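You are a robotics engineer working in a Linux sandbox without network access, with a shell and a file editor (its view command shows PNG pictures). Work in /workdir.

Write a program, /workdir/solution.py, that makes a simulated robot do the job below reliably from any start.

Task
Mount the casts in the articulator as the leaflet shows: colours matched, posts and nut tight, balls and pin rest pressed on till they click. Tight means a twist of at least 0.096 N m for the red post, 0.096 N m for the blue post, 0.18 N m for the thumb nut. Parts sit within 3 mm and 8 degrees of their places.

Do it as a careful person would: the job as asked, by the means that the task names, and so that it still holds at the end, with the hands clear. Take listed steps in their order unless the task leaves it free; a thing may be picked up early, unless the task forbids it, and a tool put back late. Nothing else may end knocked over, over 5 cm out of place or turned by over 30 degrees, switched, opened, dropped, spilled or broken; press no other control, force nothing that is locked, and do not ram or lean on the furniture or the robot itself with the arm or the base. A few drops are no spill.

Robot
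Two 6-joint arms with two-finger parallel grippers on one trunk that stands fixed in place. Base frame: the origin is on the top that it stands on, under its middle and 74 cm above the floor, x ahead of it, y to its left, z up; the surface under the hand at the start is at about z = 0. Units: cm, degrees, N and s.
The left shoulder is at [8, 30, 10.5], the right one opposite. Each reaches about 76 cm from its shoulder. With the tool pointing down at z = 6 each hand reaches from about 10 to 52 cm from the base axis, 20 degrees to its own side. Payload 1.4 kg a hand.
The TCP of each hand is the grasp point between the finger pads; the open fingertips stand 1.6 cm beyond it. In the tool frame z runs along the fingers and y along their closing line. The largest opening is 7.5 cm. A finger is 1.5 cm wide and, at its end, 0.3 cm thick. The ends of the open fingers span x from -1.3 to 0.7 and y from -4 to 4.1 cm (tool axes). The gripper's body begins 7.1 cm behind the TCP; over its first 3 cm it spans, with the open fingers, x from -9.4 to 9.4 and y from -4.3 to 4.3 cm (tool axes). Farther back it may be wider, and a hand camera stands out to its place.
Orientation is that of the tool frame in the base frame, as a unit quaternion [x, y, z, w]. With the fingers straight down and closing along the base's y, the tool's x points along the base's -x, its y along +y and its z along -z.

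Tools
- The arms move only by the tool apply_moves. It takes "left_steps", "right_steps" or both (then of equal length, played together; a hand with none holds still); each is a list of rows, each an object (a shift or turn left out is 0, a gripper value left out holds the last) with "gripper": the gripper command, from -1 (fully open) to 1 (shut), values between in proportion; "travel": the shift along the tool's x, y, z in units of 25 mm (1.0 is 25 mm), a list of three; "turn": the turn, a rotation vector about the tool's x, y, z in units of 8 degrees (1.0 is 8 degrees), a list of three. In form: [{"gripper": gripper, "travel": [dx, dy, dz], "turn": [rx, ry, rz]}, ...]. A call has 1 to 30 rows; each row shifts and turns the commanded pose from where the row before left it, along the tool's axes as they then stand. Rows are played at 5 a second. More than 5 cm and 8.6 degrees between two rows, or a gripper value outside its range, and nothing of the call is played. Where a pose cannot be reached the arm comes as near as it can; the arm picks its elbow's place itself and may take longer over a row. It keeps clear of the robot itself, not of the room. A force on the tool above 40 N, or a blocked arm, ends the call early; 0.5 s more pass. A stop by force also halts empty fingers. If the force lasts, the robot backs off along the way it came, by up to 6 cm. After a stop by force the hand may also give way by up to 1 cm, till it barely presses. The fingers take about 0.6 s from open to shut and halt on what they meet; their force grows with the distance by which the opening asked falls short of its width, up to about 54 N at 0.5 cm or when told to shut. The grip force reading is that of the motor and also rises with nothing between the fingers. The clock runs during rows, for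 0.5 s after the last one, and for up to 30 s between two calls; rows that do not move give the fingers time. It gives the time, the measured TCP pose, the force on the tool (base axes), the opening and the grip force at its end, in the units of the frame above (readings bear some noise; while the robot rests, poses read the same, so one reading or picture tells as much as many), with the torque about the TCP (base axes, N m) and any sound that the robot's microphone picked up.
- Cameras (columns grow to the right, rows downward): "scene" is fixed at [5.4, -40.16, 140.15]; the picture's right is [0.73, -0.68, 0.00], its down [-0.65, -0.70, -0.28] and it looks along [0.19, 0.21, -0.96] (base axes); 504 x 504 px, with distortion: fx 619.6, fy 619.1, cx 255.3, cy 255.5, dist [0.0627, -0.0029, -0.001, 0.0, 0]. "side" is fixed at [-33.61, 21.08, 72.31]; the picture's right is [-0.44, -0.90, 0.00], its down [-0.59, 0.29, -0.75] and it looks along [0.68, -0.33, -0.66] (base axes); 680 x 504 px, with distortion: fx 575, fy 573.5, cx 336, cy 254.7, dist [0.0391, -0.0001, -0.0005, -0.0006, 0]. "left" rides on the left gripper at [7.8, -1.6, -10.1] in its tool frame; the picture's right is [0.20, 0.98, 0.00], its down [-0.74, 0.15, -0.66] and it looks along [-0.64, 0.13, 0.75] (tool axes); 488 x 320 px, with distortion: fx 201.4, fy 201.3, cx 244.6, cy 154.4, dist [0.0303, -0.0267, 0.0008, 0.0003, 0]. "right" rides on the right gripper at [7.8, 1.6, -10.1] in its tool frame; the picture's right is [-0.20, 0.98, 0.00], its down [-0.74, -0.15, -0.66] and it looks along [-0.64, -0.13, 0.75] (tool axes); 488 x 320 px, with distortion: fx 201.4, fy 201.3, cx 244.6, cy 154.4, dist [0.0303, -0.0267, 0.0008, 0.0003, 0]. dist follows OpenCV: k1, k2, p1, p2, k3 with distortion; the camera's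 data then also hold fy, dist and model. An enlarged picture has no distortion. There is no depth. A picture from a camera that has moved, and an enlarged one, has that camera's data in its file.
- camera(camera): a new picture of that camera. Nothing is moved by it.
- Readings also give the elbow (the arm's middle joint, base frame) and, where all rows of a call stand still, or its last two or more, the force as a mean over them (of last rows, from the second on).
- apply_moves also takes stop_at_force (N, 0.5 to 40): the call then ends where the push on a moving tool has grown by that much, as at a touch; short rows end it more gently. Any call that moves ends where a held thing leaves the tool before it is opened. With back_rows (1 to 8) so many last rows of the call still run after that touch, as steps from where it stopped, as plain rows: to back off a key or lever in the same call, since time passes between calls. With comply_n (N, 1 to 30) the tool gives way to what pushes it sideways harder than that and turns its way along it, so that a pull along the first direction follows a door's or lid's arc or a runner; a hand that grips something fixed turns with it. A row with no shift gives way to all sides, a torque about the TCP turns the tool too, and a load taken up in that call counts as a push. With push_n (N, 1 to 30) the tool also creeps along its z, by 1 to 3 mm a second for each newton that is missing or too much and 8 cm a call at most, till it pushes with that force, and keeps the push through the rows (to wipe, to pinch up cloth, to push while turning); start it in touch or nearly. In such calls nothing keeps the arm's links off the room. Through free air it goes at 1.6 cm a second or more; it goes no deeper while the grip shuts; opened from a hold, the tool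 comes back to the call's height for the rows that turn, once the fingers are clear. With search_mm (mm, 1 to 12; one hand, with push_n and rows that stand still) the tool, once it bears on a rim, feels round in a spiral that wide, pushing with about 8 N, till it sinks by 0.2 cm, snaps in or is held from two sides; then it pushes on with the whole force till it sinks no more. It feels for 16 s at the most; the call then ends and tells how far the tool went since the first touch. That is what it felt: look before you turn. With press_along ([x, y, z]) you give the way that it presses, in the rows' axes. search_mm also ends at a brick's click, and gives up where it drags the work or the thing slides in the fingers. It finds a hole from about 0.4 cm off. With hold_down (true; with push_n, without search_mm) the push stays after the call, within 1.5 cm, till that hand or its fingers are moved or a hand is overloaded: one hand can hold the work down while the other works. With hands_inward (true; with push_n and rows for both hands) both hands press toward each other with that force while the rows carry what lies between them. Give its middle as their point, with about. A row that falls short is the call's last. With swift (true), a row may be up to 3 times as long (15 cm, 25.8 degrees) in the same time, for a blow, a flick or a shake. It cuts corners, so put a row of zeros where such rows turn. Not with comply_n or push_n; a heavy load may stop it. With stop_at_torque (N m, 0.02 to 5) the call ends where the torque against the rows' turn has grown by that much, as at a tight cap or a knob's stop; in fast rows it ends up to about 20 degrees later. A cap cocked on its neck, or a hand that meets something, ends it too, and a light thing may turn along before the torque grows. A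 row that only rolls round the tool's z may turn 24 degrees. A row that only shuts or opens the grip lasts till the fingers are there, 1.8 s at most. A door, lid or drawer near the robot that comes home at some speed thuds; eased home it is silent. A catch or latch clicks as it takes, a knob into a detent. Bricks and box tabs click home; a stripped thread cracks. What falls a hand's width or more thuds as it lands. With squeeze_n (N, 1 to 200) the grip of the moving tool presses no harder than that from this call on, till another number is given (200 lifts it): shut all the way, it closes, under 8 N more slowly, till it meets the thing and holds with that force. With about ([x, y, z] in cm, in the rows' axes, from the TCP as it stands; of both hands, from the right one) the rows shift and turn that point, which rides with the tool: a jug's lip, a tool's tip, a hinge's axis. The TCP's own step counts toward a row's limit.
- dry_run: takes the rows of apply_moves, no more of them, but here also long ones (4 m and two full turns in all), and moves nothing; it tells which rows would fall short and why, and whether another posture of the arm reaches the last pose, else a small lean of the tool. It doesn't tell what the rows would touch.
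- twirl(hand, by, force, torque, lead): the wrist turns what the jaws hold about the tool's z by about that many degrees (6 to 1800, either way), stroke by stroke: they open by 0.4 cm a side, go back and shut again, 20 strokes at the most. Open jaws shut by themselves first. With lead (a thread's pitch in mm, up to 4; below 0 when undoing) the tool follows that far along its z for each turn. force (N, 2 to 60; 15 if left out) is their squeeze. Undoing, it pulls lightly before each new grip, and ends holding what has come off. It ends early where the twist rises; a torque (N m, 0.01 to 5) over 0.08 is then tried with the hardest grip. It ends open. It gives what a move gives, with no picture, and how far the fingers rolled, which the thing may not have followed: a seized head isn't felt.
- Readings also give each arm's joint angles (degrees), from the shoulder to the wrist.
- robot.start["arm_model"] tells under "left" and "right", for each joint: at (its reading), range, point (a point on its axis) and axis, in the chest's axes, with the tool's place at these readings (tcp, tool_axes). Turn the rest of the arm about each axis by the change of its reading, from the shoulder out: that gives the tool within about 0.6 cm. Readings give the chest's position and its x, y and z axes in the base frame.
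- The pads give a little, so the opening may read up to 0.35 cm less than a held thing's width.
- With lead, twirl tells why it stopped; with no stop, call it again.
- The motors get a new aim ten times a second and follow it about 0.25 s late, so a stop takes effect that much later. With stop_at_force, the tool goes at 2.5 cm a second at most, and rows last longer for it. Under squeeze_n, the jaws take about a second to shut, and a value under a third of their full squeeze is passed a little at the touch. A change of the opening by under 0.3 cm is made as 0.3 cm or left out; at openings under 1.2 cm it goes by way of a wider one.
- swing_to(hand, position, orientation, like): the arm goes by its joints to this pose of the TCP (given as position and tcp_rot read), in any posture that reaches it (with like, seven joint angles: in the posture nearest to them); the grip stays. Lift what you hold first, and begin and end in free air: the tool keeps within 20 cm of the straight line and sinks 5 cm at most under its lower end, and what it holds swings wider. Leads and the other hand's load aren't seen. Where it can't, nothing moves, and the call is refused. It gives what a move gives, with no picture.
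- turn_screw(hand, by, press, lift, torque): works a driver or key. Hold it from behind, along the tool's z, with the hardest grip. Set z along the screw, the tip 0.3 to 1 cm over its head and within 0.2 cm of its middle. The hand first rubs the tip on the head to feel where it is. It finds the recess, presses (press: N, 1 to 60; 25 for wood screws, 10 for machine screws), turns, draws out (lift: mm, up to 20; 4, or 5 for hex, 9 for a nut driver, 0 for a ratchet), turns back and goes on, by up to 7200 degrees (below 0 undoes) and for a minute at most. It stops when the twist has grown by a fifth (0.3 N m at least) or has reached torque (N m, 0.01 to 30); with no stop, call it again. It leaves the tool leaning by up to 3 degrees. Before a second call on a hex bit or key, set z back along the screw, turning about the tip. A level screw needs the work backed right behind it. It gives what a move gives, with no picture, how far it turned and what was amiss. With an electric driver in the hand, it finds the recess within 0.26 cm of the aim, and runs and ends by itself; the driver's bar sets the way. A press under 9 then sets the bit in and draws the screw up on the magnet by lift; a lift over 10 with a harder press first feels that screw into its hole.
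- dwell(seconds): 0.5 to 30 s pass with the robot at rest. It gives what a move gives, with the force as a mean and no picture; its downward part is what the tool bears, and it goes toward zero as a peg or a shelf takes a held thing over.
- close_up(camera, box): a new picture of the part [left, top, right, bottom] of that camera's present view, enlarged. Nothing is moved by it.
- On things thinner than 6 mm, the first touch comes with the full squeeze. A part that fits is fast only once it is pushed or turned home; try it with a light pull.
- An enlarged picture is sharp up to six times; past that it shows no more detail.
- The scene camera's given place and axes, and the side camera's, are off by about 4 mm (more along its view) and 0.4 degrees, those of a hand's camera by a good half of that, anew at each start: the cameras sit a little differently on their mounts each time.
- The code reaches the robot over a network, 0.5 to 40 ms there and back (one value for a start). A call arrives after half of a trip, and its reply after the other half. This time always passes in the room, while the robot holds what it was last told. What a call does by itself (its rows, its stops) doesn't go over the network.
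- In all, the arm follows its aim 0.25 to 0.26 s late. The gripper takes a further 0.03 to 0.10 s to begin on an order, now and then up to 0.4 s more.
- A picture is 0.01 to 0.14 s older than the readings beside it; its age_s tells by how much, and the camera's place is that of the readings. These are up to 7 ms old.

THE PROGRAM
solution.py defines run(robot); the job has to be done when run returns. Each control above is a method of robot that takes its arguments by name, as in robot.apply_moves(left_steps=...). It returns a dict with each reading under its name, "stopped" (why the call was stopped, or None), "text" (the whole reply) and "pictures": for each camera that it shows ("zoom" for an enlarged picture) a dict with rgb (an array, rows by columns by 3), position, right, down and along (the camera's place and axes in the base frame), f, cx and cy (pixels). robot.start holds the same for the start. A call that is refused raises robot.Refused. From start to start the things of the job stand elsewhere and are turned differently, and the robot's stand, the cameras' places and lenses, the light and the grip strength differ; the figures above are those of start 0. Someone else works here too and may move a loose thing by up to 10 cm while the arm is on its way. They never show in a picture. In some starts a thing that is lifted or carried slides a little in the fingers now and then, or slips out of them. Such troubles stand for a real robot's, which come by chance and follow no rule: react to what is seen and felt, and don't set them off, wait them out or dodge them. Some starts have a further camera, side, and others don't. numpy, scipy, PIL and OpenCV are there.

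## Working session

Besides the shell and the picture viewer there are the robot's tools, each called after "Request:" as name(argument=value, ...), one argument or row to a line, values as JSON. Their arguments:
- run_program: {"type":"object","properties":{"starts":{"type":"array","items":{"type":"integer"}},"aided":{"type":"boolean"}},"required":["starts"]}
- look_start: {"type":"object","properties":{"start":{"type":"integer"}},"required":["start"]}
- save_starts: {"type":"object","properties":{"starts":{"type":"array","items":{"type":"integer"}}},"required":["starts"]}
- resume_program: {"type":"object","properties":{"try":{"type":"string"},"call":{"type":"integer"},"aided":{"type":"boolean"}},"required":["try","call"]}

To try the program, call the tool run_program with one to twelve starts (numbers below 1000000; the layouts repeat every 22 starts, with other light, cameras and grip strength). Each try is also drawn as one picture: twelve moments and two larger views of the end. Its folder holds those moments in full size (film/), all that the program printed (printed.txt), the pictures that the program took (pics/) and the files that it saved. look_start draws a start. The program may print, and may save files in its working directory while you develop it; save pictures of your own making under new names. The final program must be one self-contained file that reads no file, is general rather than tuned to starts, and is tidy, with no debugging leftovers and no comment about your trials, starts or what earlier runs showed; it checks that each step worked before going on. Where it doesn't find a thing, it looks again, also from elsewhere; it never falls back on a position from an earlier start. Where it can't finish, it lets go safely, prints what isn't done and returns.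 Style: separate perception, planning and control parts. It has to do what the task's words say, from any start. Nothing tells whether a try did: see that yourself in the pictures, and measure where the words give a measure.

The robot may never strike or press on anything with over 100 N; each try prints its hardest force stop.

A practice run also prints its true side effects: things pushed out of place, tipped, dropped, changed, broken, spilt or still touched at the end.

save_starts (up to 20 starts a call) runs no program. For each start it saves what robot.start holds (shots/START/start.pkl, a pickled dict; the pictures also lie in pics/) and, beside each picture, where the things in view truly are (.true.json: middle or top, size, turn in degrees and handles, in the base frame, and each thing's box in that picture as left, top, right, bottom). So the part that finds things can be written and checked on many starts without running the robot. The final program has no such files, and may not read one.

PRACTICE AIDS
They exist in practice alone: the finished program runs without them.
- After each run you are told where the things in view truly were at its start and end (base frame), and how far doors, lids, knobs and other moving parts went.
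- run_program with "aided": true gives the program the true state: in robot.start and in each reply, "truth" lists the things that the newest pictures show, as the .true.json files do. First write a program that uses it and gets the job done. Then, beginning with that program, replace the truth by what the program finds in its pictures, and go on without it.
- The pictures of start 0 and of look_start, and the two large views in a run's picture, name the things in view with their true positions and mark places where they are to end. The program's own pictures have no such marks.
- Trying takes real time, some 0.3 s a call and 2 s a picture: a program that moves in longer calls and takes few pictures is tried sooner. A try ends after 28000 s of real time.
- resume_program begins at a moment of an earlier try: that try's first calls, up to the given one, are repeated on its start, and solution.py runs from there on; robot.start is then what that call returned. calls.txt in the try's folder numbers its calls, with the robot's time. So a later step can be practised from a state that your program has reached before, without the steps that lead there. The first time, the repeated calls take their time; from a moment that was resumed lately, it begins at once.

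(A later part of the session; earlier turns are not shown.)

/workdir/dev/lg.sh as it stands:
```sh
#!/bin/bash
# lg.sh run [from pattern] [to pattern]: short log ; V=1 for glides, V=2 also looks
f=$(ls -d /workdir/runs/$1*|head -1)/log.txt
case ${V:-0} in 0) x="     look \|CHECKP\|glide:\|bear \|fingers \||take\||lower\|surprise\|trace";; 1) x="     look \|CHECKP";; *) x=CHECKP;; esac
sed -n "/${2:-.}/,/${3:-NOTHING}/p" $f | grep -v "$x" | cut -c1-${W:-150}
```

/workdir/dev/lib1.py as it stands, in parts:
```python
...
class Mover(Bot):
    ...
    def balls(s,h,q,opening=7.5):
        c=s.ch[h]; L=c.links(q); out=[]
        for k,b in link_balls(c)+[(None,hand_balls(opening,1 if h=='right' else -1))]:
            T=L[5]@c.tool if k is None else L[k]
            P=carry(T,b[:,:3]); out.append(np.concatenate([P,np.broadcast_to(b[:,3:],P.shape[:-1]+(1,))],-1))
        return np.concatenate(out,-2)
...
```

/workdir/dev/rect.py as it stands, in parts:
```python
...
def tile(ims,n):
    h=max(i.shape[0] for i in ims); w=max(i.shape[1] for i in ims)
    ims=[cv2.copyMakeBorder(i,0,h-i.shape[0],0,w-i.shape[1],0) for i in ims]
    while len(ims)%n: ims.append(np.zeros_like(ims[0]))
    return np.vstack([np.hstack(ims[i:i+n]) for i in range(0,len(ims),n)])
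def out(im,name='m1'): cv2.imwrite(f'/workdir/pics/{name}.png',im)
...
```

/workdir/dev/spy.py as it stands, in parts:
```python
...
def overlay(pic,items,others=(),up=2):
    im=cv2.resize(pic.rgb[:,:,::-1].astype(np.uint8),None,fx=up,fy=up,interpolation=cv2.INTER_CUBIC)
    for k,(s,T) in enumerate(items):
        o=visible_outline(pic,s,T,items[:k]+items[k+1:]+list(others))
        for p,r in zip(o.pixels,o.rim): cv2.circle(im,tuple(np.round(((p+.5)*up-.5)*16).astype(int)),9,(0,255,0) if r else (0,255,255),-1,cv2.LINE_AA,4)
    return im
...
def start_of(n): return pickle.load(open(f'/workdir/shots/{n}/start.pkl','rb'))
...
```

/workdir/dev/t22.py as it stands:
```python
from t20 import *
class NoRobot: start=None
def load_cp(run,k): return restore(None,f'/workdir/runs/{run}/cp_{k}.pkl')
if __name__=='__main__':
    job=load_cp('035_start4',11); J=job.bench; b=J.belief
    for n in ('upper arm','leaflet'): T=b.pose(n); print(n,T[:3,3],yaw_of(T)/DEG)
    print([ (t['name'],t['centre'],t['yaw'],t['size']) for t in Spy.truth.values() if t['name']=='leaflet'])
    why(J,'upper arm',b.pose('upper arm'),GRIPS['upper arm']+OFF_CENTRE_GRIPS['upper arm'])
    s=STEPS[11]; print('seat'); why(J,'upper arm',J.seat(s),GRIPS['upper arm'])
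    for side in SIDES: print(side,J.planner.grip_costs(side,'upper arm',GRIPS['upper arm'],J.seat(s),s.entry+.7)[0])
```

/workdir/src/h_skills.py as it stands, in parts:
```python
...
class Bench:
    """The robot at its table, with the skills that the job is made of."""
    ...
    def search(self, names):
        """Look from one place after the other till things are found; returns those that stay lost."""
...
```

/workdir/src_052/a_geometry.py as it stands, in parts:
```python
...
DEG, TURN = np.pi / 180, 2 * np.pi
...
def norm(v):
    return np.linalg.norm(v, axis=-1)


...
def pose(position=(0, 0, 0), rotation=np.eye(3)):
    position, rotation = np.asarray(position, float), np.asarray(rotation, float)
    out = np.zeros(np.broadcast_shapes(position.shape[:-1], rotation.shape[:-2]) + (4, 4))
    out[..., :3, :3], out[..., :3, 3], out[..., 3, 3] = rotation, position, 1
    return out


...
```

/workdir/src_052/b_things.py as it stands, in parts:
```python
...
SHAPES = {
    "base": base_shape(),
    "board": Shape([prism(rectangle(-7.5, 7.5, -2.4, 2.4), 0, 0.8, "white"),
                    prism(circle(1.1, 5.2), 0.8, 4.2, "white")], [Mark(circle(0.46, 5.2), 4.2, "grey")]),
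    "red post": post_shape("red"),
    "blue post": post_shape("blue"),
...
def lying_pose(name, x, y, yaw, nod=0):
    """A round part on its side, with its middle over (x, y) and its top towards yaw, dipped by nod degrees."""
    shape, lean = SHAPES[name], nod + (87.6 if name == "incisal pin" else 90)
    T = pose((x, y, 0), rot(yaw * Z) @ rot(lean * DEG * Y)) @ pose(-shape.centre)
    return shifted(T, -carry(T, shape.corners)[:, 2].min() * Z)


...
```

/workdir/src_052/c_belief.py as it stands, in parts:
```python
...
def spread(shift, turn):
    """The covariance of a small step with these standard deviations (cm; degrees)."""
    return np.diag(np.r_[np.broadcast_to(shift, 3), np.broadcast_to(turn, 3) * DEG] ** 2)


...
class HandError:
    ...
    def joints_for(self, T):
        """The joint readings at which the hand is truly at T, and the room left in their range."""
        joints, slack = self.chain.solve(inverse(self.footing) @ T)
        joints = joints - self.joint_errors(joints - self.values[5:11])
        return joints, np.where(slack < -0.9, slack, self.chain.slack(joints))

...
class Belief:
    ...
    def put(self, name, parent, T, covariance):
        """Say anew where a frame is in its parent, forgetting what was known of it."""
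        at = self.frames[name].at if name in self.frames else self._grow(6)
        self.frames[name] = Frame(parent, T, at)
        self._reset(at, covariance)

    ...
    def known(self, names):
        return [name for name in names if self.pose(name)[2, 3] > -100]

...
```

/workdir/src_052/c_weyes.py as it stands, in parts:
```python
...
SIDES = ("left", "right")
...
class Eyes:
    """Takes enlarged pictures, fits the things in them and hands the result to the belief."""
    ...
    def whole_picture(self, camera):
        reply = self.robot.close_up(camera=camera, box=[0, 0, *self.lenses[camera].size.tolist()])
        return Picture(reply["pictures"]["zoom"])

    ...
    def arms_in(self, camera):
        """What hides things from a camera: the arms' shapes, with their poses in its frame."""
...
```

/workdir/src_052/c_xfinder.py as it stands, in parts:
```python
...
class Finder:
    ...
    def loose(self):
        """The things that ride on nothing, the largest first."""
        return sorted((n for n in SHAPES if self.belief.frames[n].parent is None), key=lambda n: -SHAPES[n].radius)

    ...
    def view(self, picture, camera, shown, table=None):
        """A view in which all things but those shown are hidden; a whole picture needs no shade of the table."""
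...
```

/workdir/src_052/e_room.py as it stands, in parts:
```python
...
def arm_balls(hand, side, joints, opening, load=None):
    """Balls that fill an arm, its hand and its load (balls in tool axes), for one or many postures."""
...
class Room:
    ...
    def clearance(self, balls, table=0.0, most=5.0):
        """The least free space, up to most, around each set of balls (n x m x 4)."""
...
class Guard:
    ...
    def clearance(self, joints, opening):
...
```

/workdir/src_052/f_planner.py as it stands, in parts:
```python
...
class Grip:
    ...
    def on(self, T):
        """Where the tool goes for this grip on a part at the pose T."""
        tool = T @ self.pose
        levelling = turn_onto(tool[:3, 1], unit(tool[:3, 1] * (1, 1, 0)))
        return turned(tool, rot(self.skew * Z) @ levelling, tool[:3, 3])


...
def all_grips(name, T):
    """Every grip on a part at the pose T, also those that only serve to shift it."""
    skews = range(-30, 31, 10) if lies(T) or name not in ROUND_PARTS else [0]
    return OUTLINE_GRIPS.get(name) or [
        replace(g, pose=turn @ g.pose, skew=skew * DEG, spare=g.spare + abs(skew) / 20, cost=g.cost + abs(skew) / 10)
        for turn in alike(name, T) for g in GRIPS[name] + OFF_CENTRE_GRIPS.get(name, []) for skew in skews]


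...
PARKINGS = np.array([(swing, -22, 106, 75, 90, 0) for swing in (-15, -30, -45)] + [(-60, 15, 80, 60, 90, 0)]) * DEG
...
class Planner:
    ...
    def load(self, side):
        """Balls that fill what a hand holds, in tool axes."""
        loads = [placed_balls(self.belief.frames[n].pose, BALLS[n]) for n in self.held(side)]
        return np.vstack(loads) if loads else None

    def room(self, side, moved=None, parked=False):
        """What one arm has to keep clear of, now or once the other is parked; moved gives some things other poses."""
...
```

```bash
cd /workdir && python3 build.py >/dev/null && cp solution.py dev/sol_plain.py && cp solution_051.py solution.py; cat build.py; cat dev/env.py; cat dev/t20.py; cat runs/052_start282/pics/002_zoom.json; cat dev/spy.py | head -90
```

```text
"""build.py [dev file ...]: concatenates src (and dev tails) into solution.py"""
import glob,sys
text='\n\n\n'.join(open(f).read().strip('\n') for f in sorted(glob.glob('/workdir/src/*.py')))+'\n'
for f in sys.argv[1:]: text+='\n\n'+open(f'/workdir/dev/{f}.py').read()
compile(text,'solution.py','exec')
open('/workdir/solution.py','w').write(text); print(len(text.splitlines()),'lines')
import sys,glob
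src=''.join(open(f).read() for f in sorted(glob.glob('/workdir/src/*.py')))+open('/workdir/dev/spy.py').read()
exec(compile(src,'sol','exec'))
sys.path.insert(0,'/workdir/dev')
from rect import tile,out
from feas import *
def why(J,name,T,grips,parking=PARKINGS[0],top=4):
    P=J.planner; P.parking=parking
    for side in SIDES:
        G=[(g,tn) for g in grips for tn in alike(name,T)]; tools=np.array([T@tn@g.pose for g,tn in G]); h=J.belief.hands[side]
        q,sl=h.joints_for(tools); op=grips[0].opening
        gd=P.guards[side].clearance(q,op); cl=P.room(side,{name:T},True).clearance(arm_balls(h,side,q,op),.45)
        sc=np.minimum(np.minimum(gd-.5,cl),sl/DEG/5)
        for k in np.argsort(-sc)[:top]: print(side,'guard %.2f room %.2f slack %.1f'%(gd[k],cl[k],sl[k]/DEG),(q[k]/DEG).round(),tools[k][:3,2])
if __name__=='__main__':
    J=J0(11); print({n:J.belief.pose(n)[:2,3].round() for n in SHAPES if norm(J.belief.pose(n)[:2,3]-(12,-22))<20})
    why(J,'thumb nut',J.belief.pose('thumb nut'),GRIPS['thumb nut'])
    why(J,'thumb nut',J.belief.pose('thumb nut'),GRIPS['thumb nut'],PARKINGS[2],2)
{"position": [-17.86, -34.45, 138.46], "right": [0.4677, -0.8839, 0.0], "down": [-0.8242, -0.4362, -0.3611], "along": [0.3191, 0.1689, -0.9325], "f": 2956.8, "cx": 57.2, "cy": -30.9, "age_s": 0.03}# ---- dev harness
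import pickle, time, os, json, sys, types
np.set_printoptions(precision=2,suppress=True,linewidth=200)
LONG={'base':'articulator base','beam':'cross beam','green plate':'green mounting plate','orange plate':'orange mounting plate','red ball':'red hinge ball','blue ball':'blue hinge ball','board':'parts board','putty tub':'putty base tub'}
SHORT={v:k for k,v in LONG.items()}
U6=np.r_[1,1,1,DEG,DEG,DEG]
class Spy:
    n=0; t=0; truth={}; pics=0
    def __init__(s,robot): s.__dict__['r']=robot; s.__dict__['start']=robot.start; s.__dict__['Refused']=robot.Refused; Spy.note(robot.start)
    def proxy(s,start): s.__dict__['start']=start; return s
    @staticmethod
    def note(r):
        Spy.t=r.get('time_s',Spy.t)
        for t in r.get('truth') or []: Spy.truth[SHORT.get(t['name'],t['name'])]=t
    def __getattr__(s,name):
        def f(**k):
            Spy.n+=1; r=getattr(s.r,name)(**k); Spy.note(r)
            extra={a:b for a,b in r.items() if not(a.startswith(('left_','right_','chest')) or a in('text','pictures','time_s','truth') or 'joints allow' in a or b is None)}
            if extra and name not in('camera','close_up'): log('    >',name,extra)
            return r
        return f
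def log(*a):
    with open('log.txt','a') as f: print(f'[{Spy.n} {Spy.t:.0f}s]',*a,file=f)
def truth_pose(n,t=None):
    t=t or Spy.truth[n]; R=rot(t['yaw']*DEG*Z)
    if t['tilt']>45: R=R@rot(90*DEG*Y)
    return pose(np.array(t['centre'])-R@SHAPES[n].centre,R)
def overlay(pic,items,others=(),up=2):
    im=cv2.resize(pic.rgb[:,:,::-1].astype(np.uint8),None,fx=up,fy=up,interpolation=cv2.INTER_CUBIC)
    for k,(s,T) in enumerate(items):
        o=visible_outline(pic,s,T,items[:k]+items[k+1:]+list(others))
        for p,r in zip(o.pixels,o.rim): cv2.circle(im,tuple(np.round(((p+.5)*up-.5)*16).astype(int)),9,(0,255,0) if r else (0,255,255),-1,cv2.LINE_AA,4)
    return im
_study=Eyes.study
def study(self,picture,camera,names):
    _reg(); os.makedirs('looks',exist_ok=True); b=self.belief; fr=camera+' camera'
    state=pickle.dumps((b,self.openings,self.viewpoints)); before={n:b.relative(n,fr)[0] for n in b.frames if n in SHAPES}
    t=time.process_time(); fits=_study(self,picture,camera,names); t=time.process_time()-t
    log(f'    look {camera[0]}',' | '.join(f"{n} m{f.match:.2f} l{f.length:.0f} d{norm(point(f.pose,SHAPES[n].centre)-point(before[n],SHAPES[n].centre)):.2f}" for n,f in fits.items() if n in names or n=='base'))
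    back=inverse(b.pose(fr))
    cv2.imwrite(f'looks/{Spy.n:04d}.png',picture.rgb[:,:,::-1].astype(np.uint8))
    pickle.dump(dict(state=state,camera=camera,names=names,fits=fits,focal=picture.focal,centre=picture.centre,read=picture.read_pose,truth=dict(Spy.truth),hands=self.arms_in(camera),after={n:back@b.pose(n) for n in before}),open(f'looks/{Spy.n:04d}.pkl','wb'))
    return fits
Eyes.study=study
def _reg():
    m=types.ModuleType('sol'); m.__dict__.update(globals()); sys.modules['sol']=m
    for v in list(globals().values()):
        if isinstance(v,type) and v.__module__ in(__name__,'sol'): v.__module__='sol'
class Pk(pickle.Pickler):
    def persistent_id(s,o): return 'robot' if isinstance(o,Spy) else None
def checkpoint(job,tag):
    _reg()
    for l in job.bench.eyes.lenses.values(): l._gradients={}
    Pk(open(f'cp_{tag}.pkl','wb')).dump((job,Spy.n,Spy.truth)); log('CHECKPOINT',tag,'call',Spy.n)
def restore(robot,path):
    _reg()
    u=type('U',(pickle.Unpickler,),{'persistent_load':lambda s,p:robot})(open(path,'rb'))
    job,Spy.n,Spy.truth=u.load()
    job.bench.finder.__dict__.setdefault('haunts',{(n,'board'):(T,spread((0.1,0.1,0.05),(0.7,0.7,0))) for n,T in IN_BOARD.items()}); return job
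def seed_from_truth(job,start):
    import glob
    for f in glob.glob(f'/workdir/shots/{start}/pics/*.true.json'):
        for t in json.load(open(f))['things']: Spy.truth.setdefault(SHORT.get(t['name'],t['name']),t)
    a,b=(np.array(Spy.truth[n]['centre']) for n in('red post','blue post'))
    Spy.truth.setdefault('board',dict(centre=[b[0],b[1],2.1],yaw=np.arctan2(*(b-a)[1::-1])/DEG,tilt=0))
    for n,T in pickle.load(open('/workdir/dev/scenery.pkl','rb'))[start%22].items():
        if n in SCENERY and n not in Spy.truth: job.belief.put(n,None,T,spread(.1,.1))
    for n,t in Spy.truth.items():
        if n=='leaflet': job.belief.put(n,None,flat_pose(*t['centre'][:2],t['yaw']*DEG)@pose((0,-1.9,0))@stances(n)[0],spread(.1,.1))
        elif n in SHAPES:
            T=truth_pose(n); T[2,3]={'red post':.8,'blue post':.8,'incisal pin':1.2}.get(n,.9 if t['tilt']>45 else 0)
            A=adjoint(inverse(pose((0,0,0),T[:3,:3])))
            job.belief.put(n,None,T,A@spread((.2,.2,.01),(.1,.1,0 if n in ROUND_PARTS and t['tilt']<45 else 1.5))@A.T+(spread(0,(2,2,0)) if n=='incisal pin' else 0))
        else: job.planner.obstacles.append((flat_pose(*t['centre'][:2],t['yaw']*DEG,t['centre'][2]),np.array(t['size'])/2+1,0))
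def fresh(robot,path,done):
    """a new Bench from the truth kept in a checkpoint; the first `done` steps are mounted"""
    restore(robot,path); J=Bench(robot.proxy(start_of(start_number()))); seed_from_truth(J,start_number())
    for s in STEPS[:done]: J.belief.put(s.name,'base',pose(s.seat),spread(.05,(.5,.5,.5*(s.name not in ROUND_PARTS))))
    for a in J.arms.values(): a.call('dwell',seconds=.5); a.lose_aim()
    return J
def start_of(n): return pickle.load(open(f'/workdir/shots/{n}/start.pkl','rb'))
def start_number():
    n=int(os.getcwd().split('start')[-1].split('_')[0]); return {6:50,7:51}.get(n%22,n%22)
def errs(job,*names):
    for n in names:
        t=Spy.truth[n]; T=job.belief.pose(n)
        log('  truth',n,t['centre'],'yaw',t['yaw'],'tilt',t['tilt'],t.get('foot_top_z'),'belief',point(T,SHAPES[n].centre),'yaw %.1f tilt %.1f'%(yaw_of(T)/DEG,np.arccos(min(1,T[2,2]))/DEG))
def state(arm,tag=''):
    r=arm.reading; s=arm.side
    log(' ',tag,'pos',arm.pose[:3,3],'aim-read',arm.aim[:3,3]-reading_pose(r,s)[:3,3],'F',arm.force,'T',r[s+'_wrist_torque'],'w',arm.opening,'gf',r[s+'_gripper_force'],'q',(arm.hand.joints/DEG).round(0))
```

```bash
cd /workdir && cat > dev/t96.py <<'EOF'
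from env import *
class Replay:
    def __init__(s,n,run): s.start=start_of(n); s.run=run; s.k=0
    def close_up(s,**k):
        s.k+=1; d=json.load(open(f'/workdir/runs/{s.run}/pics/{s.k:03d}_zoom.json')); d['rgb']=cv2.imread(f'/workdir/runs/{s.run}/pics/{s.k:03d}_zoom.png')[:,:,::-1]; return {'pictures':{'zoom':d}}
R=Replay(282,'052_start282'); J=Bench(R); F=J.finder
ims=[]
_f=Eyes.fit
def f(s,pic,cam,names):
    r=_f(s,pic,cam,names); print({n:(round(x.match,2),round(x.length)) for n,x in r.items()})
    ims.append(overlay(pic,[(SHAPES[n],x.pose) for n,x in r.items()],s.arms_in(cam))); return r
Eyes.fit=f
ov=F.view(J.eyes.whole_picture('scene'),'scene',F.loose())
R.k=0
print(F.loose())
try: print(F.search('scene',['leaflet','base']))
except Exception as e: print(e)
out(tile(ims[-1:],1))
EOF
cd dev && python3 t96.py
```

```text
['leaflet', 'base', 'wax box', 'upper arm', 'board', 'beam', 'putty tub', 'lower cast', 'upper cast', 'wax bite', 'orange plate', 'green plate', 'pin rest', 'thumb nut', 'red ball', 'blue ball']
{'leaflet': (0.88, 181)}
{'leaflet': (0.88, 181)}
{'leaflet': (0.88, 181)}
{'leaflet': (0.63, 162)}
{'leaflet': (0.83, 176)}
{'leaflet': (0.88, 181)}
{'base': (0.51, 117)}
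['base']
```

View /workdir/pics/m1.png

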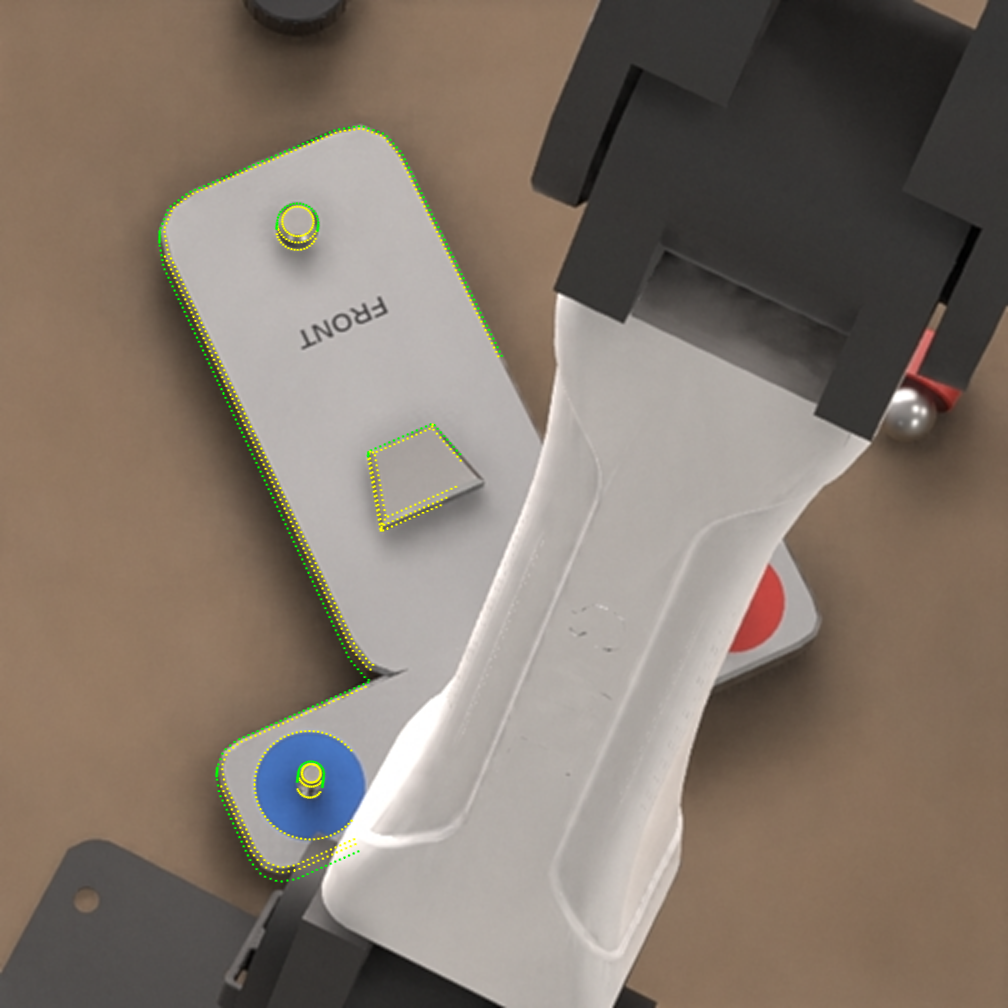

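```bash
cd /workdir && V=1 W=170 dev/lg.sh 052_start254 | tail -60; cat dev/feas.py | head -40; cat dev/t13.py dev/fake.py; ls runs/044*/
```

```text
[323 488s]    fingers 7.49 0.2 {}
[325 489s]    astray 36.27 -8.35 90.4
[325 489s]    plan None -14.999999999999998
[325 489s] ||inspect blue ball
[326 494s]    look down on [ 4.58 17.86  0.93] right
[327 494s] ||TROUBLE in attempt : no hand can bring the blue ball to its place @ ['attempt', 'mount', 'fetch']
[327 494s] |recover blue ball no hand can bring the blue ball to its place
[328 495s]    astray 36.26 -8.35 90.4
[329 495s]    fingers 7.49 0.0 {}
[331 497s]    astray 36.26 -8.35 90.4
[331 497s]    plan None -14.999999999999998
[331 497s] ||inspect blue ball
[332 501s]    look down on [ 4.59 17.86  0.93] right
[333 501s] ||TROUBLE in attempt : no hand can bring the blue ball to its place @ ['attempt', 'mount', 'fetch']
[333 501s] |recover blue ball no hand can bring the blue ball to its place
[334 502s]    astray 36.24 -8.34 90.3
[335 503s]    fingers 7.49 0.1 {}
[337 505s]    astray 36.24 -8.34 90.3
[337 505s]    plan None -14.999999999999998
[337 505s] ||inspect blue ball
[339 510s]    swing right [ 0.1 -0.2  0.3 -0.1  0.   0. ]
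[339 510s]    look down on [ 4.61 17.87  0.93] right
[340 510s] ||TROUBLE in attempt : no hand can bring the blue ball to its place @ ['attempt', 'mount', 'fetch']
[340 510s] |recover blue ball no hand can bring the blue ball to its place
[341 511s]    astray 36.24 -8.34 90.3
[342 512s]    fingers 7.49 0.1 {}
[344 514s]    astray 36.24 -8.34 90.3
[344 514s]    plan None -14.999999999999998
[344 514s] ||inspect blue ball
[345 518s]    look down on [ 4.61 17.88  0.93] right
[346 518s] ||TROUBLE in attempt : no hand can bring the blue ball to its place @ ['attempt', 'mount', 'fetch']
[346 518s] |recover blue ball no hand can bring the blue ball to its place
[347 519s]    astray 36.24 -8.34 90.3
[348 520s]    fingers 7.49 0.1 {}
[350 522s]    astray 36.24 -8.34 90.3
[350 522s]    plan None -14.999999999999998
[350 522s] ||inspect blue ball
[351 526s]    look down on [ 4.61 17.88  0.93] right
[352 526s] ||TROUBLE in attempt : no hand can bring the blue ball to its place @ ['attempt', 'mount', 'fetch']
[352 526s] |recover blue ball no hand can bring the blue ball to its place
[353 527s]    astray 36.24 -8.34 90.4
[354 528s]    fingers 7.49 0.0 {}
[356 529s]    astray 36.24 -8.34 90.4
[356 529s]    plan None -14.999999999999998
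[356 529s] ||inspect blue ball
[358 534s]    swing right [-0.2 -0.1  0.1 -0.1 -0.   0.1]
[358 534s]    look down on [ 4.61 17.88  0.93] right
[359 534s] ||TROUBLE in attempt : no hand can bring the blue ball to its place @ ['attempt', 'mount', 'fetch']
[359 534s] |recover blue ball no hand can bring the blue ball to its place
[360 536s]    astray 36.24 -8.34 90.4
[361 536s]    fingers 7.49 0.0 {}
[363 538s]    astray 36.24 -8.34 90.4
[363 538s]    plan None -14.999999999999998
[363 538s] ||inspect blue ball
[364 542s]    look down on [ 4.61 17.88  0.94] right
[365 542s] ||TROUBLE in attempt : no hand can bring the blue ball to its place @ ['attempt', 'mount', 'fetch']
[365 542s] |recover blue ball 
[366 543s]    astray 36.24 -8.34 90.4
[367 544s]    fingers 7.49 0.0 {}
[369 549s] END
from env import *
SEED=int(os.environ.get('SEED',0)); MIRROR=bool(os.environ.get('MIRROR'))
def undist(p):
    K=np.array([[p['f'],0,p['cx']-.5],[0,p.get('fy',p['f']),p['cy']-.5],[0,0,1]]); K2=K.copy(); K2[1,1]=K2[0,0]
    return dict(p,rgb=cv2.undistort(p['rgb'],K,np.array(p.get('dist',[0]*5),float),None,K2))
class R0:
    def __init__(s,n): s.start=pickle.load(open(f'/workdir/shots/{n}/start.pkl','rb'))
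class J0:
    def __init__(s,n,mirror=False):
        Spy.truth={}; r=R0(n); s.belief=b=Belief(); st=r.start
        for k in SIDES: b.add_hand(k,Chain(st['arm_model'][k],np.array(st['chest position'])),st)
        s.eyes=Eyes(r,b); s.finder=Finder(b,s.eyes); s.planner=Planner(b,s.finder); v=View(Picture(undist(st['pictures']['scene'])),b.pose('scene camera'),s.eyes.arms_in('scene')); s.finder.table=Area(np.vstack([s.finder.table.corners,bare_table(v)*(1,-1 if mirror else 1,1)])); seed_from_truth(s,n)
        if SEED:
            rng=np.random.default_rng(SEED*100+n)
            for h in b.hands.values(): h.values[:11]=rng.normal(size=11)*np.r_[.7,.5,.25,np.array([.4,.4,.3,.2,.2,2.2,2.2,3.2])*DEG]
        if mirror:
            for k,f in b.frames.items():
                if k in SHAPES and f.parent is None and f.pose[2,3]>-100:
                    c=point(f.pose,SHAPES[k].centre); ax=f.pose[:3,2] if lies(f.pose) and k!='leaflet' else f.pose[:3,0 if k in ('board','red post','blue post') else 1]
                    f.pose=shifted(turned(f.pose,rot(-2*np.arctan2(ax[1],ax[0])*Z),c),-2*c[1]*Y)
LAY=[0,1,2,3,4,5,50,51]+list(range(8,22))
if __name__=='__main__':
  for n in ([int(a) for a in sys.argv[1:]] or LAY):
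    J=J0(n,MIRROR); b=J.belief; row=[]; t=time.time(); l=J.planner.room_for_posts()
    if l: row.append(f'SLIDE {l.side[0]}{l.cost:.0f}'); b.put('base',None,l.goal,spread(.1,1))
    B=b.pose('base')
    for s in STEPS:
        G=B@pose(s.seat)
        row.append(''.join(w[0] for w in s.name.split())+':')
        for k in range(4):
            l=J.planner.next_leg(s,G)
            if l is None: row[-1]+='---- '+str(b.pose(s.name)[:2,3].round()); break
            row[-1]+=f'{l.side[0]}{l.cost:.0f}'+('(skew%.0f)'%(l.grip.skew/DEG) if l.grip.skew else '')+('(P%.0f)'%(J.planner.parking[0]/DEG) if J.planner.parking[0]<-.3 else '')+'!'*CAUTIONS.index(J.planner.caution)+'+'*(not l.last)
            J.planner.working=l.side
            if l.last: break
            b.put(s.name,None,l.goal,spread(.1,1))
        b.put(s.name,'base',pose(s.seat),spread(.1,1))
        if s.turns:
            w=J.planner.somehow(lambda:J.planner.sweep(s.name,shifted(G,s.rest*Z),SCREW_GRIPS[s.name])); row[-1]+='/SWEEP----' if w is None else '/%s%.0f'%(w[0][0],w[2]/DEG)
        if s.pressed and J.planner.somehow(lambda:J.planner.approach(s.name,PRESSES[s.name])) is None: row[-1]+='/PRESS----'
from fake import *
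A=[]
_fit=Eyes.fit
def fit(s,pic,cam,names):
    f=_fit(s,pic,cam,names); fr=sys._getframe(1).f_locals; n=names[0]; row=fr.get('row',np.zeros(4)); tr=Spy.truth.get(n)
    T=s.belief.pose(cam+' camera')@f[n].pose; y=np.arctan2(T[1,2],T[0,2]) if lies(T) and n!='leaflet' else yaw_of(T)
    ok='?' if tr is None or n=='leaflet' else 'F' if norm(row[1:3]-tr['centre'][:2])>3 else 'T' if (abs(wrap((y-tr['yaw']*DEG)*(1+(n=='beam'))))<.3 and lies(T)==(tr['tilt']>45)) or (n in ROUND_PARTS and tr['tilt']<45) else 'y'
    A.append((n,ok,row[0],np.average([f[k].match for k in names],weights=[f[k].length+1e-6 for k in names]),fr.get('own',0),L)); return f
Eyes.fit=fit
for L in [int(a) for a in sys.argv[1:]] or FAKES:
    r=Fake(L); J=r.bench(); t=time.process_time()
    names=[n for n in SHAPES if n not in IN_BOARD]
    lost=J.finder.search('scene',names); row=[]
    for n in J.belief.known(SHAPES):
        if n not in Spy.truth or n=='leaflet': continue
        T=J.belief.pose(n); tr=Spy.truth[n]; d=point(T,SHAPES[n].centre)[:2]-tr['centre'][:2]
        if n=='base': d0=d
        dy=wrap((np.arctan2(T[1,2],T[0,2]) if lies(T) else yaw_of(T))-tr['yaw']*DEG)/DEG
        if n in ROUND_PARTS and not lies(T): dy=0
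        if n=='beam': dy=(dy+90)%180-90
        if norm(d-d0)>.6 or abs(dy)>5: row.append(n+' %.1f,%.1f,%.0f'%(*d,dy))
    print(L,'lost',[(n,np.round(Spy.truth[n]['centre'][:2]).tolist() if n in Spy.truth else None) for n in lost],'%.0fs %d shots'%(time.process_time()-t,r.shots),'cam',step_of(inverse(J.eyes.lenses['scene'].read_pose)@J.belief.pose('scene camera'))/U6,'OFF',row,'gone',J.finder.gone('scene',[n for n in J.belief.known(SHAPES) if n not in IN_BOARD]),flush=True)
for n in SHAPES:
    rows=sorted([a for a in A if a[0]==n],key=lambda a:(a[1],-a[2]-a[3]))
    if rows: print('%12s'%n,' '.join(f'{a[1]}{a[2]*100:.0f}/{a[3]*100:.0f}/{a[4]*100:.0f}' for k,a in enumerate(rows) if a[1] in 'T?' or sum(b[1]==a[1] for b in rows[:k])<4))
from env import *
FAKES=[0,1,4,5,12,15,20]
def undist(p):
    K=np.array([[p['f'],0,p['cx']-.5],[0,p.get('fy',p['f']),p['cy']-.5],[0,0,1]]); K2=K.copy(); K2[1,1]=K2[0,0]
    return dict(p,rgb=cv2.undistort(p['rgb'],K,np.array(p.get('dist',[0]*5),float),None,K2))
def crop(p,box,size):
    """emulated close_up of the pinhole picture p, whose f is `scale` times the lens's"""
    k=size[0]/(box[2]-box[0]); s=p.get('scale',1); q=k/s
    M=np.array([[q,0,(0.5*q-.5)-box[0]*k],[0,q,(0.5*q-.5)-box[1]*k]])
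    src=p['rgb'] if q>.7 else cv2.GaussianBlur(p['rgb'],(0,0),.4/q)
    return dict(p,rgb=cv2.warpAffine(src,M,tuple(size),flags=cv2.INTER_LINEAR),f=p['f']*q,cx=p['cx']*q-box[0]*k,cy=p['cy']*q-box[1]*k)
class Fake:
    def __init__(s,n):
        d=os.path.dirname(sorted(glob.glob(f'/workdir/runs/*_start{n}/data.pkl'))[-1]); s.D=D=pickle.load(open(d+'/data.pkl','rb')); s.start=D['start']; s.n=n; s.shots=0
        o=D['over']; cache=d+'/even.npy'
        if os.path.exists(cache):
            D.pop('tiles'); s.views={'scene':dict(o,rgb=np.load(cache),f=o['f']*6,cx=o['cx']*6,cy=o['cy']*6,scale=6)}; return
        big=np.zeros((3024,3024,3),np.uint8); f=o['f']*6; cx,cy=o['cx']*6,o['cy']*6
        for t in D.pop('tiles').values():
            k=f/t['f']; M=np.array([[k,0,cx-.5-k*(t['cx']-.5)],[0,k,cy-.5-k*(t['cy']-.5)]])
            assert np.allclose(t['along'],o['along'],atol=2e-3)
            x0,y0=max(int(M[0,2])-6,0),max(int(M[1,2])-6,0); M[:,2]-=(x0,y0); v=big[y0:y0+530,x0:x0+530]
            w=cv2.warpAffine(t['rgb'],M,v.shape[1::-1],borderMode=cv2.BORDER_REPLICATE); m=cv2.warpAffine(np.ones((504,504),np.uint8),M,v.shape[1::-1],flags=cv2.INTER_NEAREST)>0
            ref=cv2.warpAffine(o['rgb'],np.array([[6,0,2.5-x0],[0,6,2.5-y0]],float),v.shape[1::-1],borderMode=cv2.BORDER_REPLICATE)
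            g=np.median((ref[m].astype(np.float32)+2)/(w[m]+2.),0); w=(w*g).clip(0,255).astype(np.uint8)
            m|=v.sum(2)==0; v[m]=w[m]
        m=big.sum(2)==0; big[m]=cv2.resize(o['rgb'],(3024,3024))[m]
        s.views={'scene':dict(o,rgb=big,f=f,cx=cx,cy=cy,scale=6)}; np.save(cache,big)
    def close_up(s,camera,box):
        s.shots+=1
        if camera=='scene' and box[2]-box[0]>503: return {'pictures':{'zoom':s.D['over']}}
        return {'pictures':{'zoom':crop(s.views[camera],box,s.start['pictures'][camera]['rgb'].shape[1::-1])}}
    def bench(s,reading=None):
        J=Bench(s); r=reading or s.D['parked']
        for k in SIDES: J.belief.follow(k,r)
        Spy.truth={}
        for f in glob.glob(f'/workdir/shots/{s.n}/pics/*.true.json'):
            for t in json.load(open(f))['things']: Spy.truth.setdefault(SHORT.get(t['name'],t['name']),t)
        Spy.truth.update(s.D['truth']); return J
runs/044_start104/:
calls.txt
cp_0.pkl
data.pkl
even.npy
film
film.png
log.txt
printed.txt
solution.py

runs/044_start105/:
calls.txt
cp_0.pkl
data.pkl
even.npy
film
film.png
log.txt
printed.txt
solution.py

runs/044_start109/:
calls.txt
cp_0.pkl
data.pkl
even.npy
film
film.png
log.txt
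printed.txt
solution.py

runs/044_start116/:
calls.txt
cp_0.pkl
data.pkl
even.npy
film
film.png
log.txt
printed.txt
solution.py

runs/044_start118/:
calls.txt
cp_0.pkl
data.pkl
even.npy
film
film.png
log.txt
printed.txt
solution.py

runs/044_start122/:
calls.txt
cp_0.pkl
data.pkl
even.npy
film
film.png
log.txt
printed.txt
solution.py

runs/044_start124/:
calls.txt
cp_0.pkl
data.pkl
even.npy
film
film.png
log.txt
printed.txt
solution.py

runs/044_start14/:
calls.txt
cp_0.pkl
data.pkl
even.npy
film
film.png
log.txt
printed.txt
solution.py

runs/044_start148/:
calls.txt
cp_0.pkl
data.pkl
even.npy
film
film.png
log.txt
printed.txt
solution.py

runs/044_start151/:
calls.txt
cp_0.pkl
data.pkl
even.npy
film
film.png
log.txt
printed.txt
solution.py

runs/044_start155/:
calls.txt
cp_0.pkl
data.pkl
even.npy
film
film.png
log.txt
printed.txt
solution.py

runs/044_start23/:
calls.txt
cp_0.pkl
data.pkl
even.npy
film
film.png
log.txt
printed.txt
solution.py
```

```bash
cd /workdir && V=1 W=170 dev/lg.sh 052_start254 | grep -n -A45 "CHECKPOINT 3" | head -70; cat > dev/t97.py <<'EOF'
from t22 import *
job=load_cp('052_start254',3); J=job.bench; b=J.belief; n='blue ball'
T=lying_pose(n,4.55,17.8,-64*DEG); b.put(n,None,T,spread(.1,1))
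print({k:b.pose(k)[:2,3].round(1) for k in b.known(SHAPES) if norm(b.pose(k)[:2,3]-T[:2,3])<25})
P=J.planner; grips=all_grips(n,T); tools=np.array([g.on(T) for g in grips]); print(len(grips))
for park in (0,3):
 P.parking=PARKINGS[park]
 for side in SIDES:
    h=b.hands[side]; q,sl=h.joints_for(tools); op=3.1
    gd=P.guards[side].clearance(q,op); room=P.room(side,{n:T},True); balls=arm_balls(h,side,q,op); cl=room.clearance(balls,.45)
    sc=np.minimum(np.minimum(gd,cl),sl/DEG/5); sc[tools[:,2,2]>-.2]=-9
    for k in np.argsort(-sc)[:4]:
        each=[room.clearance(balls[k:k+1,j:j+1],.45)[0] for j in range(balls.shape[1])]; j=np.argmin(each)
        print(side,'guard %.2f room %.2f slack %.1f'%(gd[k],cl[k],sl[k]/DEG),(q[k]/DEG).round(),tools[k][:3,2],'ball',j,balls[k,j],'skew',grips[k].skew/DEG,grips[k].width)
EOF
cd dev && python3 t97.py
```

```text
{'board': array([22.9, 32. ]), 'blue ball': array([ 4., 19.]), 'orange plate': array([10.9, -4.2]), 'incisal pin': array([22.4, 26.9])}
798
left guard -0.71 room -0.68 slack 14.8 [ 84.  23. 124.  73.  82.   9.] [-0.18  0.62 -0.77] ball 101 [4.56 8.08 0.07 1.2 ] skew -10.0 1.8
left guard -0.74 room -0.12 slack 24.5 [ 90.   2. 135.  64.  86.   8.] [-0.04  0.34 -0.94] ball 13 [ 5.51  4.46 14.51  4.6 ] skew -20.0 1.8
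left guard -0.76 room -0.11 slack 17.4 [ 84.  18. 127.  71.  82.  10.] [-0.16  0.55 -0.82] ball 13 [ 8.6   1.86 10.55  4.6 ] skew -10.0 1.8
left guard -0.82 room -0.10 slack 19.9 [ 84.  12. 130.  68.  83.  11.] [-0.14  0.48 -0.87] ball 13 [ 8.26  2.72 11.97  4.6 ] skew -10.0 1.8
right guard -0.86 room -0.62 slack 5.5 [ 104.   37.   84.   46.  106. -113.] [ 0.28  0.2  -0.94] ball 8 [-0.61  1.99 29.06  4.3 ] skew 10.0 2.58
right guard -1.13 room -0.97 slack 14.9 [ 104.   42.   76.   53.  107. -101.] [ 0.31  0.15 -0.94] ball 14 [-5.72 19.22 16.71  4.3 ] skew 0.0 2.58
right guard -0.61 room -0.51 slack -6.0 [ 103.   33.   91.   39.  104. -124.] [ 0.24  0.25 -0.94] ball 130 [ 8.89 19.69 15.43  2.4 ] skew 20.0 2.58
right guard -0.41 room -1.42 slack 28.7 [104.  29. 101.  12. 128.  46.] [ 0.53  0.55 -0.64] ball 10 [-1.12  3.78 24.43  4.3 ] skew 20.0 2.58
left guard -0.71 room -0.68 slack 14.8 [ 84.  23. 124.  73.  82.   9.] [-0.18  0.62 -0.77] ball 101 [4.56 8.08 0.07 1.2 ] skew -10.0 1.8
left guard -0.74 room -0.12 slack 24.5 [ 90.   2. 135.  64.  86.   8.] [-0.04  0.34 -0.94] ball 13 [ 5.51  4.46 14.51  4.6 ] skew -20.0 1.8
left guard -0.76 room -0.11 slack 17.4 [ 84.  18. 127.  71.  82.  10.] [-0.16  0.55 -0.82] ball 13 [ 8.6   1.86 10.55  4.6 ] skew -10.0 1.8
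left guard -0.82 room -0.10 slack 19.9 [ 84.  12. 130.  68.  83.  11.] [-0.14  0.48 -0.87] ball 13 [ 8.26  2.72 11.97  4.6 ] skew -10.0 1.8
right guard -0.86 room -0.62 slack 5.5 [ 104.   37.   84.   46.  106. -113.] [ 0.28  0.2  -0.94] ball 8 [-0.61  1.99 29.06  4.3 ] skew 10.0 2.58
right guard -1.13 room -0.97 slack 14.9 [ 104.   42.   76.   53.  107. -101.] [ 0.31  0.15 -0.94] ball 14 [-5.72 19.22 16.71  4.3 ] skew 0.0 2.58
right guard -0.61 room -0.51 slack -6.0 [ 103.   33.   91.   39.  104. -124.] [ 0.24  0.25 -0.94] ball 130 [ 8.89 19.69 15.43  2.4 ] skew 20.0 2.58
right guard -0.41 room -1.42 slack 28.7 [104.  29. 101.  12. 128.  46.] [ 0.53  0.55 -0.64] ball 10 [-1.12  3.78 24.43  4.3 ] skew 20.0 2.58
```

```bash
cd /workdir && cat dev/lg.sh; grep -n "CHECKPOINT" runs/052_start254/log.txt; V=2 W=170 dev/lg.sh 052_start254 225 310 | head -120
```

```text
#!/bin/bash
# lg.sh run [from pattern] [to pattern]: short log ; V=1 for glides, V=2 also looks
f=$(ls -d /workdir/runs/$1*|head -1)/log.txt
case ${V:-0} in 0) x="     look \|CHECKP\|glide:\|bear \|fingers \||take\||lower\|surprise\|trace";; 1) x="     look \|CHECKP";; *) x=CHECKP;; esac
sed -n "/${2:-.}/,/${3:-NOTHING}/p" $f | grep -v "$x" | cut -c1-${W:-150}
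25:[30 44s] CHECKPOINT 0 call 30
121:[148 244s] CHECKPOINT 1 call 148
197:[246 413s] CHECKPOINT 2 call 246
233:[291 449s] CHECKPOINT 3 call 291
```

```bash
cd /workdir && sed -n 230,290p runs/052_start254/log.txt | cut -c1-170; sed -n 289,312p runs/052_start254/calls.txt | cut -c1-200
```

```text
[289 448s]    fingers 3.54 0.0 {}
[291 449s]     look l base m0.85 l127 d0.07 | beam m0.85 l54 d0.03 | red post m0.74 l16 d0.03 | blue post m0.72 l8 d0.03
[291 449s]    astray 0.09 -0.05 0.5
[291 449s] CHECKPOINT 3 call 291
[291 449s] DONE beam cpu 62 22:32
[291 449s]    = beam: true xy [ 0.13 -0.  ] z [8.3, 9.3] yaw 0 tilt 0 | belief [ 0.06 -0.01 -0.01] yaw 0.3 tilt 0.1
[291 449s] do blue ball
[292 449s]    astray 29.78 -8.40 90.0
[292 449s]    plan leg(left grip(tilt 70) [36.24  1.35  9.3 ] c5.1 last) -14.999999999999998
[292 449s] ||take left blue ball grip(tilt 70)
[294 453s]    swing left [-0.1 -0.   0.3  0.1 -0.1 -0.1]
[295 453s]     look l blue ball m0.02 l10 d0.44
[299 455s]     look l blue ball m0.03 l12 d0.77
[299 455s]    gone left ['blue ball']
[299 455s] ||||TROUBLE in reach_for : the blue ball is not where it was @ ['reach_for', 'go_over', 'look_round']
[299 455s] |recover blue ball the blue ball is not where it was
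[300 457s]    astray 29.78 -8.40 90.0
[301 458s]    fingers 4.45 0.1 {}
[302 460s] ||find [blue ball]
[303 460s]       at truth blue ball shows 0.00 score 0.56 top [ 0.74 72.55 30.06  1.57]
[303 460s]       at truth blue ball shows 0.00 score 0.53 top [ 0.82 69.49 27.59  0.  ]
[308 460s]    search scene 1 lost ['blue ball']
[309 460s]       at truth blue ball shows 1.00 score 0.86 top [ 0.79  4.38 17.22  0.79]
[309 460s]       at truth blue ball shows 1.00 score 0.73 top [ 0.72 -5.95 11.86  3.53]
[310 460s]    search left 1 lost []
[311 460s]    astray 36.60 -8.40 90.0
[311 460s]    plan None -14.999999999999998
[311 460s] ||inspect blue ball
[313 477s]    look down on [ 4.15 17.56  0.89] right
[314 477s]      surprise blue ball as right sees it 29
[314 477s]      surprise blue ball as right sees it 28
[314 477s]      surprise blue ball as right sees it 25
[314 477s]     look r blue ball m0.72 l14 d1.94
[314 477s] ||TROUBLE in attempt : no hand can bring the blue ball to its place @ ['attempt', 'mount', 'fetch']
[314 477s] |recover blue ball no hand can bring the blue ball to its place
[315 478s]    astray 36.32 -8.35 90.4
[316 479s]    fingers 7.49 0.0 {}
[318 480s]    astray 36.32 -8.35 90.4
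[318 480s]    plan None -14.999999999999998
[318 480s] ||inspect blue ball
[320 486s]    swing right [ 0.1 -0.3  0.5 -0.3 -0.2  0.1]
[320 486s]    look down on [ 4.51 17.81  0.93] right
[321 486s]     look r blue ball m0.71 l14 d1.15
[321 486s] ||TROUBLE in attempt : no hand can bring the blue ball to its place @ ['attempt', 'mount', 'fetch']
[321 486s] |recover blue ball no hand can bring the blue ball to its place
[322 487s]    astray 36.27 -8.35 90.4
[323 488s]    fingers 7.49 0.2 {}
[325 489s]    astray 36.27 -8.35 90.4
[325 489s]    plan None -14.999999999999998
[325 489s] ||inspect blue ball
[326 494s]    look down on [ 4.58 17.86  0.93] right
[327 494s]     look r blue ball m0.75 l14 d0.34
[327 494s] ||TROUBLE in attempt : no hand can bring the blue ball to its place @ ['attempt', 'mount', 'fetch']
[327 494s] |recover blue ball no hand can bring the blue ball to its place
[328 495s]    astray 36.26 -8.35 90.4
[329 495s]    fingers 7.49 0.0 {}
[331 497s]    astray 36.26 -8.35 90.4
[331 497s]    plan None -14.999999999999998
[331 497s] ||inspect blue ball
[332 501s]    look down on [ 4.59 17.86  0.93] right
[333 501s]     look r blue ball m0.74 l14 d0.51
289 447.7 s apply_moves
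290 448.7 s apply_moves
291 448.7 s close_up
292 449.0 s close_up
293 452.2 s apply_moves
294 453.0 s swing_to
295 453.0 s close_up
296 455.4 s apply_moves
297 455.4 s close_up
298 455.7 s close_up
299 455.9 s close_up
300 457.4 s dwell
301 458.3 s apply_moves
302 459.7 s apply_moves
303 459.7 s close_up
304 462.0 s close_up
305 462.2 s close_up
306 462.4 s close_up
307 462.5 s close_up
308 462.7 s close_up
309 462.9 s close_up
310 463.6 s close_up
311 463.8 s close_up
312 472.9 s apply_moves
```

```bash
cd /workdir && for r in 040 045 047 048 049 050 052; do for d in runs/${r}_*; do g=$(grep -h "TROUBLE" $d/log.txt | sed 's/.*TROUBLE in [a-z_]* : //; s/ @.*//' | uniq -c | awk '{$1=$1};1' | tr '\n' ';' | cut -c1-210); echo "${d#runs/} $g"; done; done | tail -58
```

```text
045_start196 1 the right arm touched something;1 not found: upper arm;
047_start176 
047_start177 1 something holds the left hand back;1 the blue ball lies otherwise than was thought;1 something holds the left hand back;
047_start179 
047_start180 
047_start184 1 the right arm touched something;3 the left arm does not reach there;1 a part slipped out of the left hand;
047_start185 1 the right arm was stopped in row 2 (right hand): the force on the tool passed its limit at 40 N (the readings are from after the stop); the commanded pose is now the measured one;1 a part slipped out of the l
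047_start186 1 something holds the right hand back;1 the upper arm is not where it was;1 the left arm does not reach there;
047_start187 1 something holds the left hand back;1 the red post lies otherwise than was thought;1 the incisal pin is not where it was;9 not found: incisal pin;
047_start188 1 the base is not where it was;
047_start189 1 something holds the left hand back;1 the red post lies otherwise than was thought;
047_start196 3 the right arm came too near to the robot;1 a part slipped out of the left hand;
048_start184 1 the upper arm is not where it was;
048_start187 1 the right arm came too near to the robot;
048_start189 1 the lower cast does not go on;
048_start204 1 the red ball lies otherwise than was thought;
048_start205 1 the beam lies otherwise than was thought;1 a part slipped out of the right hand;1 no hand can bring the incisal pin to its place;4 the incisal pin lies otherwise than was thought;3 no hand can bring the incis
048_start212 1 the green plate is not where it was;
048_start213 1 the blue ball is not where it was;1 the pin rest does not go on;
048_start214 
048_start215 
048_start217 1 no hand gets a view there;1 not found: wax bite;
048_start219 1 the pin rest does not go on;
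049_start205 1 a part slipped out of the right hand;3 the incisal pin is not where it was;2 no hand gets a view there;1 the incisal pin is not where it was;2 no hand gets a view there;1 not found: incisal pin;1 no hand gets
049_start217 1 the blue ball is not where it was;10 the orange plate does not go on;
049_start220 
049_start221 
049_start223 1 a part slipped out of the left hand;1 the incisal pin does not sit right;
049_start224 1 a part slipped out of the left hand;
049_start225 1 the upper cast is not where it was;
049_start229 1 a part slipped out of the left hand;
049_start230 
049_start232 1 the wax bite is not where it was;
049_start238 1 not found: base;
050_start205 1 a part slipped out of the right hand;2 the red ball is not where it was;
050_start217 1 the lower cast lies otherwise than was thought;
050_start226 
050_start227 3 the red ball did not click;
050_start228 1 the upper cast is not where it was;1 a part slipped out of the right hand;
050_start231 1 the right arm was stopped in row 10 (right hand): the arm was blocked (arm near the robot's body); the commanded pose is now the measured one;1 the right arm came too near to the robot;
050_start233 1 the pin rest is not where it was;
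050_start234 
050_start235 1 the blue ball is not where it was;5 something is in the right arm's way;1 the right arm came too near to the robot;
050_start236 1 the left arm came too near to the robot;1 the upper arm is not where it was;1 a part slipped out of the left hand;2 no hand gets a view there;1 not found: base;1 no hand gets a view there;1 not found: base;1 
050_start237 1 the beam is not where it was;
050_start238 1 the right arm does not reach there;1 the right arm came too near to the robot;3 no hand can turn the blue post;7 the right arm does not reach there;
052_start245 
052_start252 1 the pin rest is not where it was;
052_start253 1 the right arm came too near to the robot;
052_start254 1 the blue ball is not where it was;9 no hand can bring the blue ball to its place;
052_start255 
052_start256 1 the wax bite is not where it was;
052_start257 1 the incisal pin does not sit right;
052_start258 
052_start259 1 the base is not where it was;1 the beam is not where it was;
052_start260 1 the left arm finds no free way;
052_start280 1 a part slipped out of the right hand;
052_start282 1 no hand gets a view there;2 not found: base;1 no hand gets a view there;1 not found: base;1 no hand gets a view there;1 not found: base;1 no hand gets a view there;1 not found: base;1 no hand gets a view ther
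```

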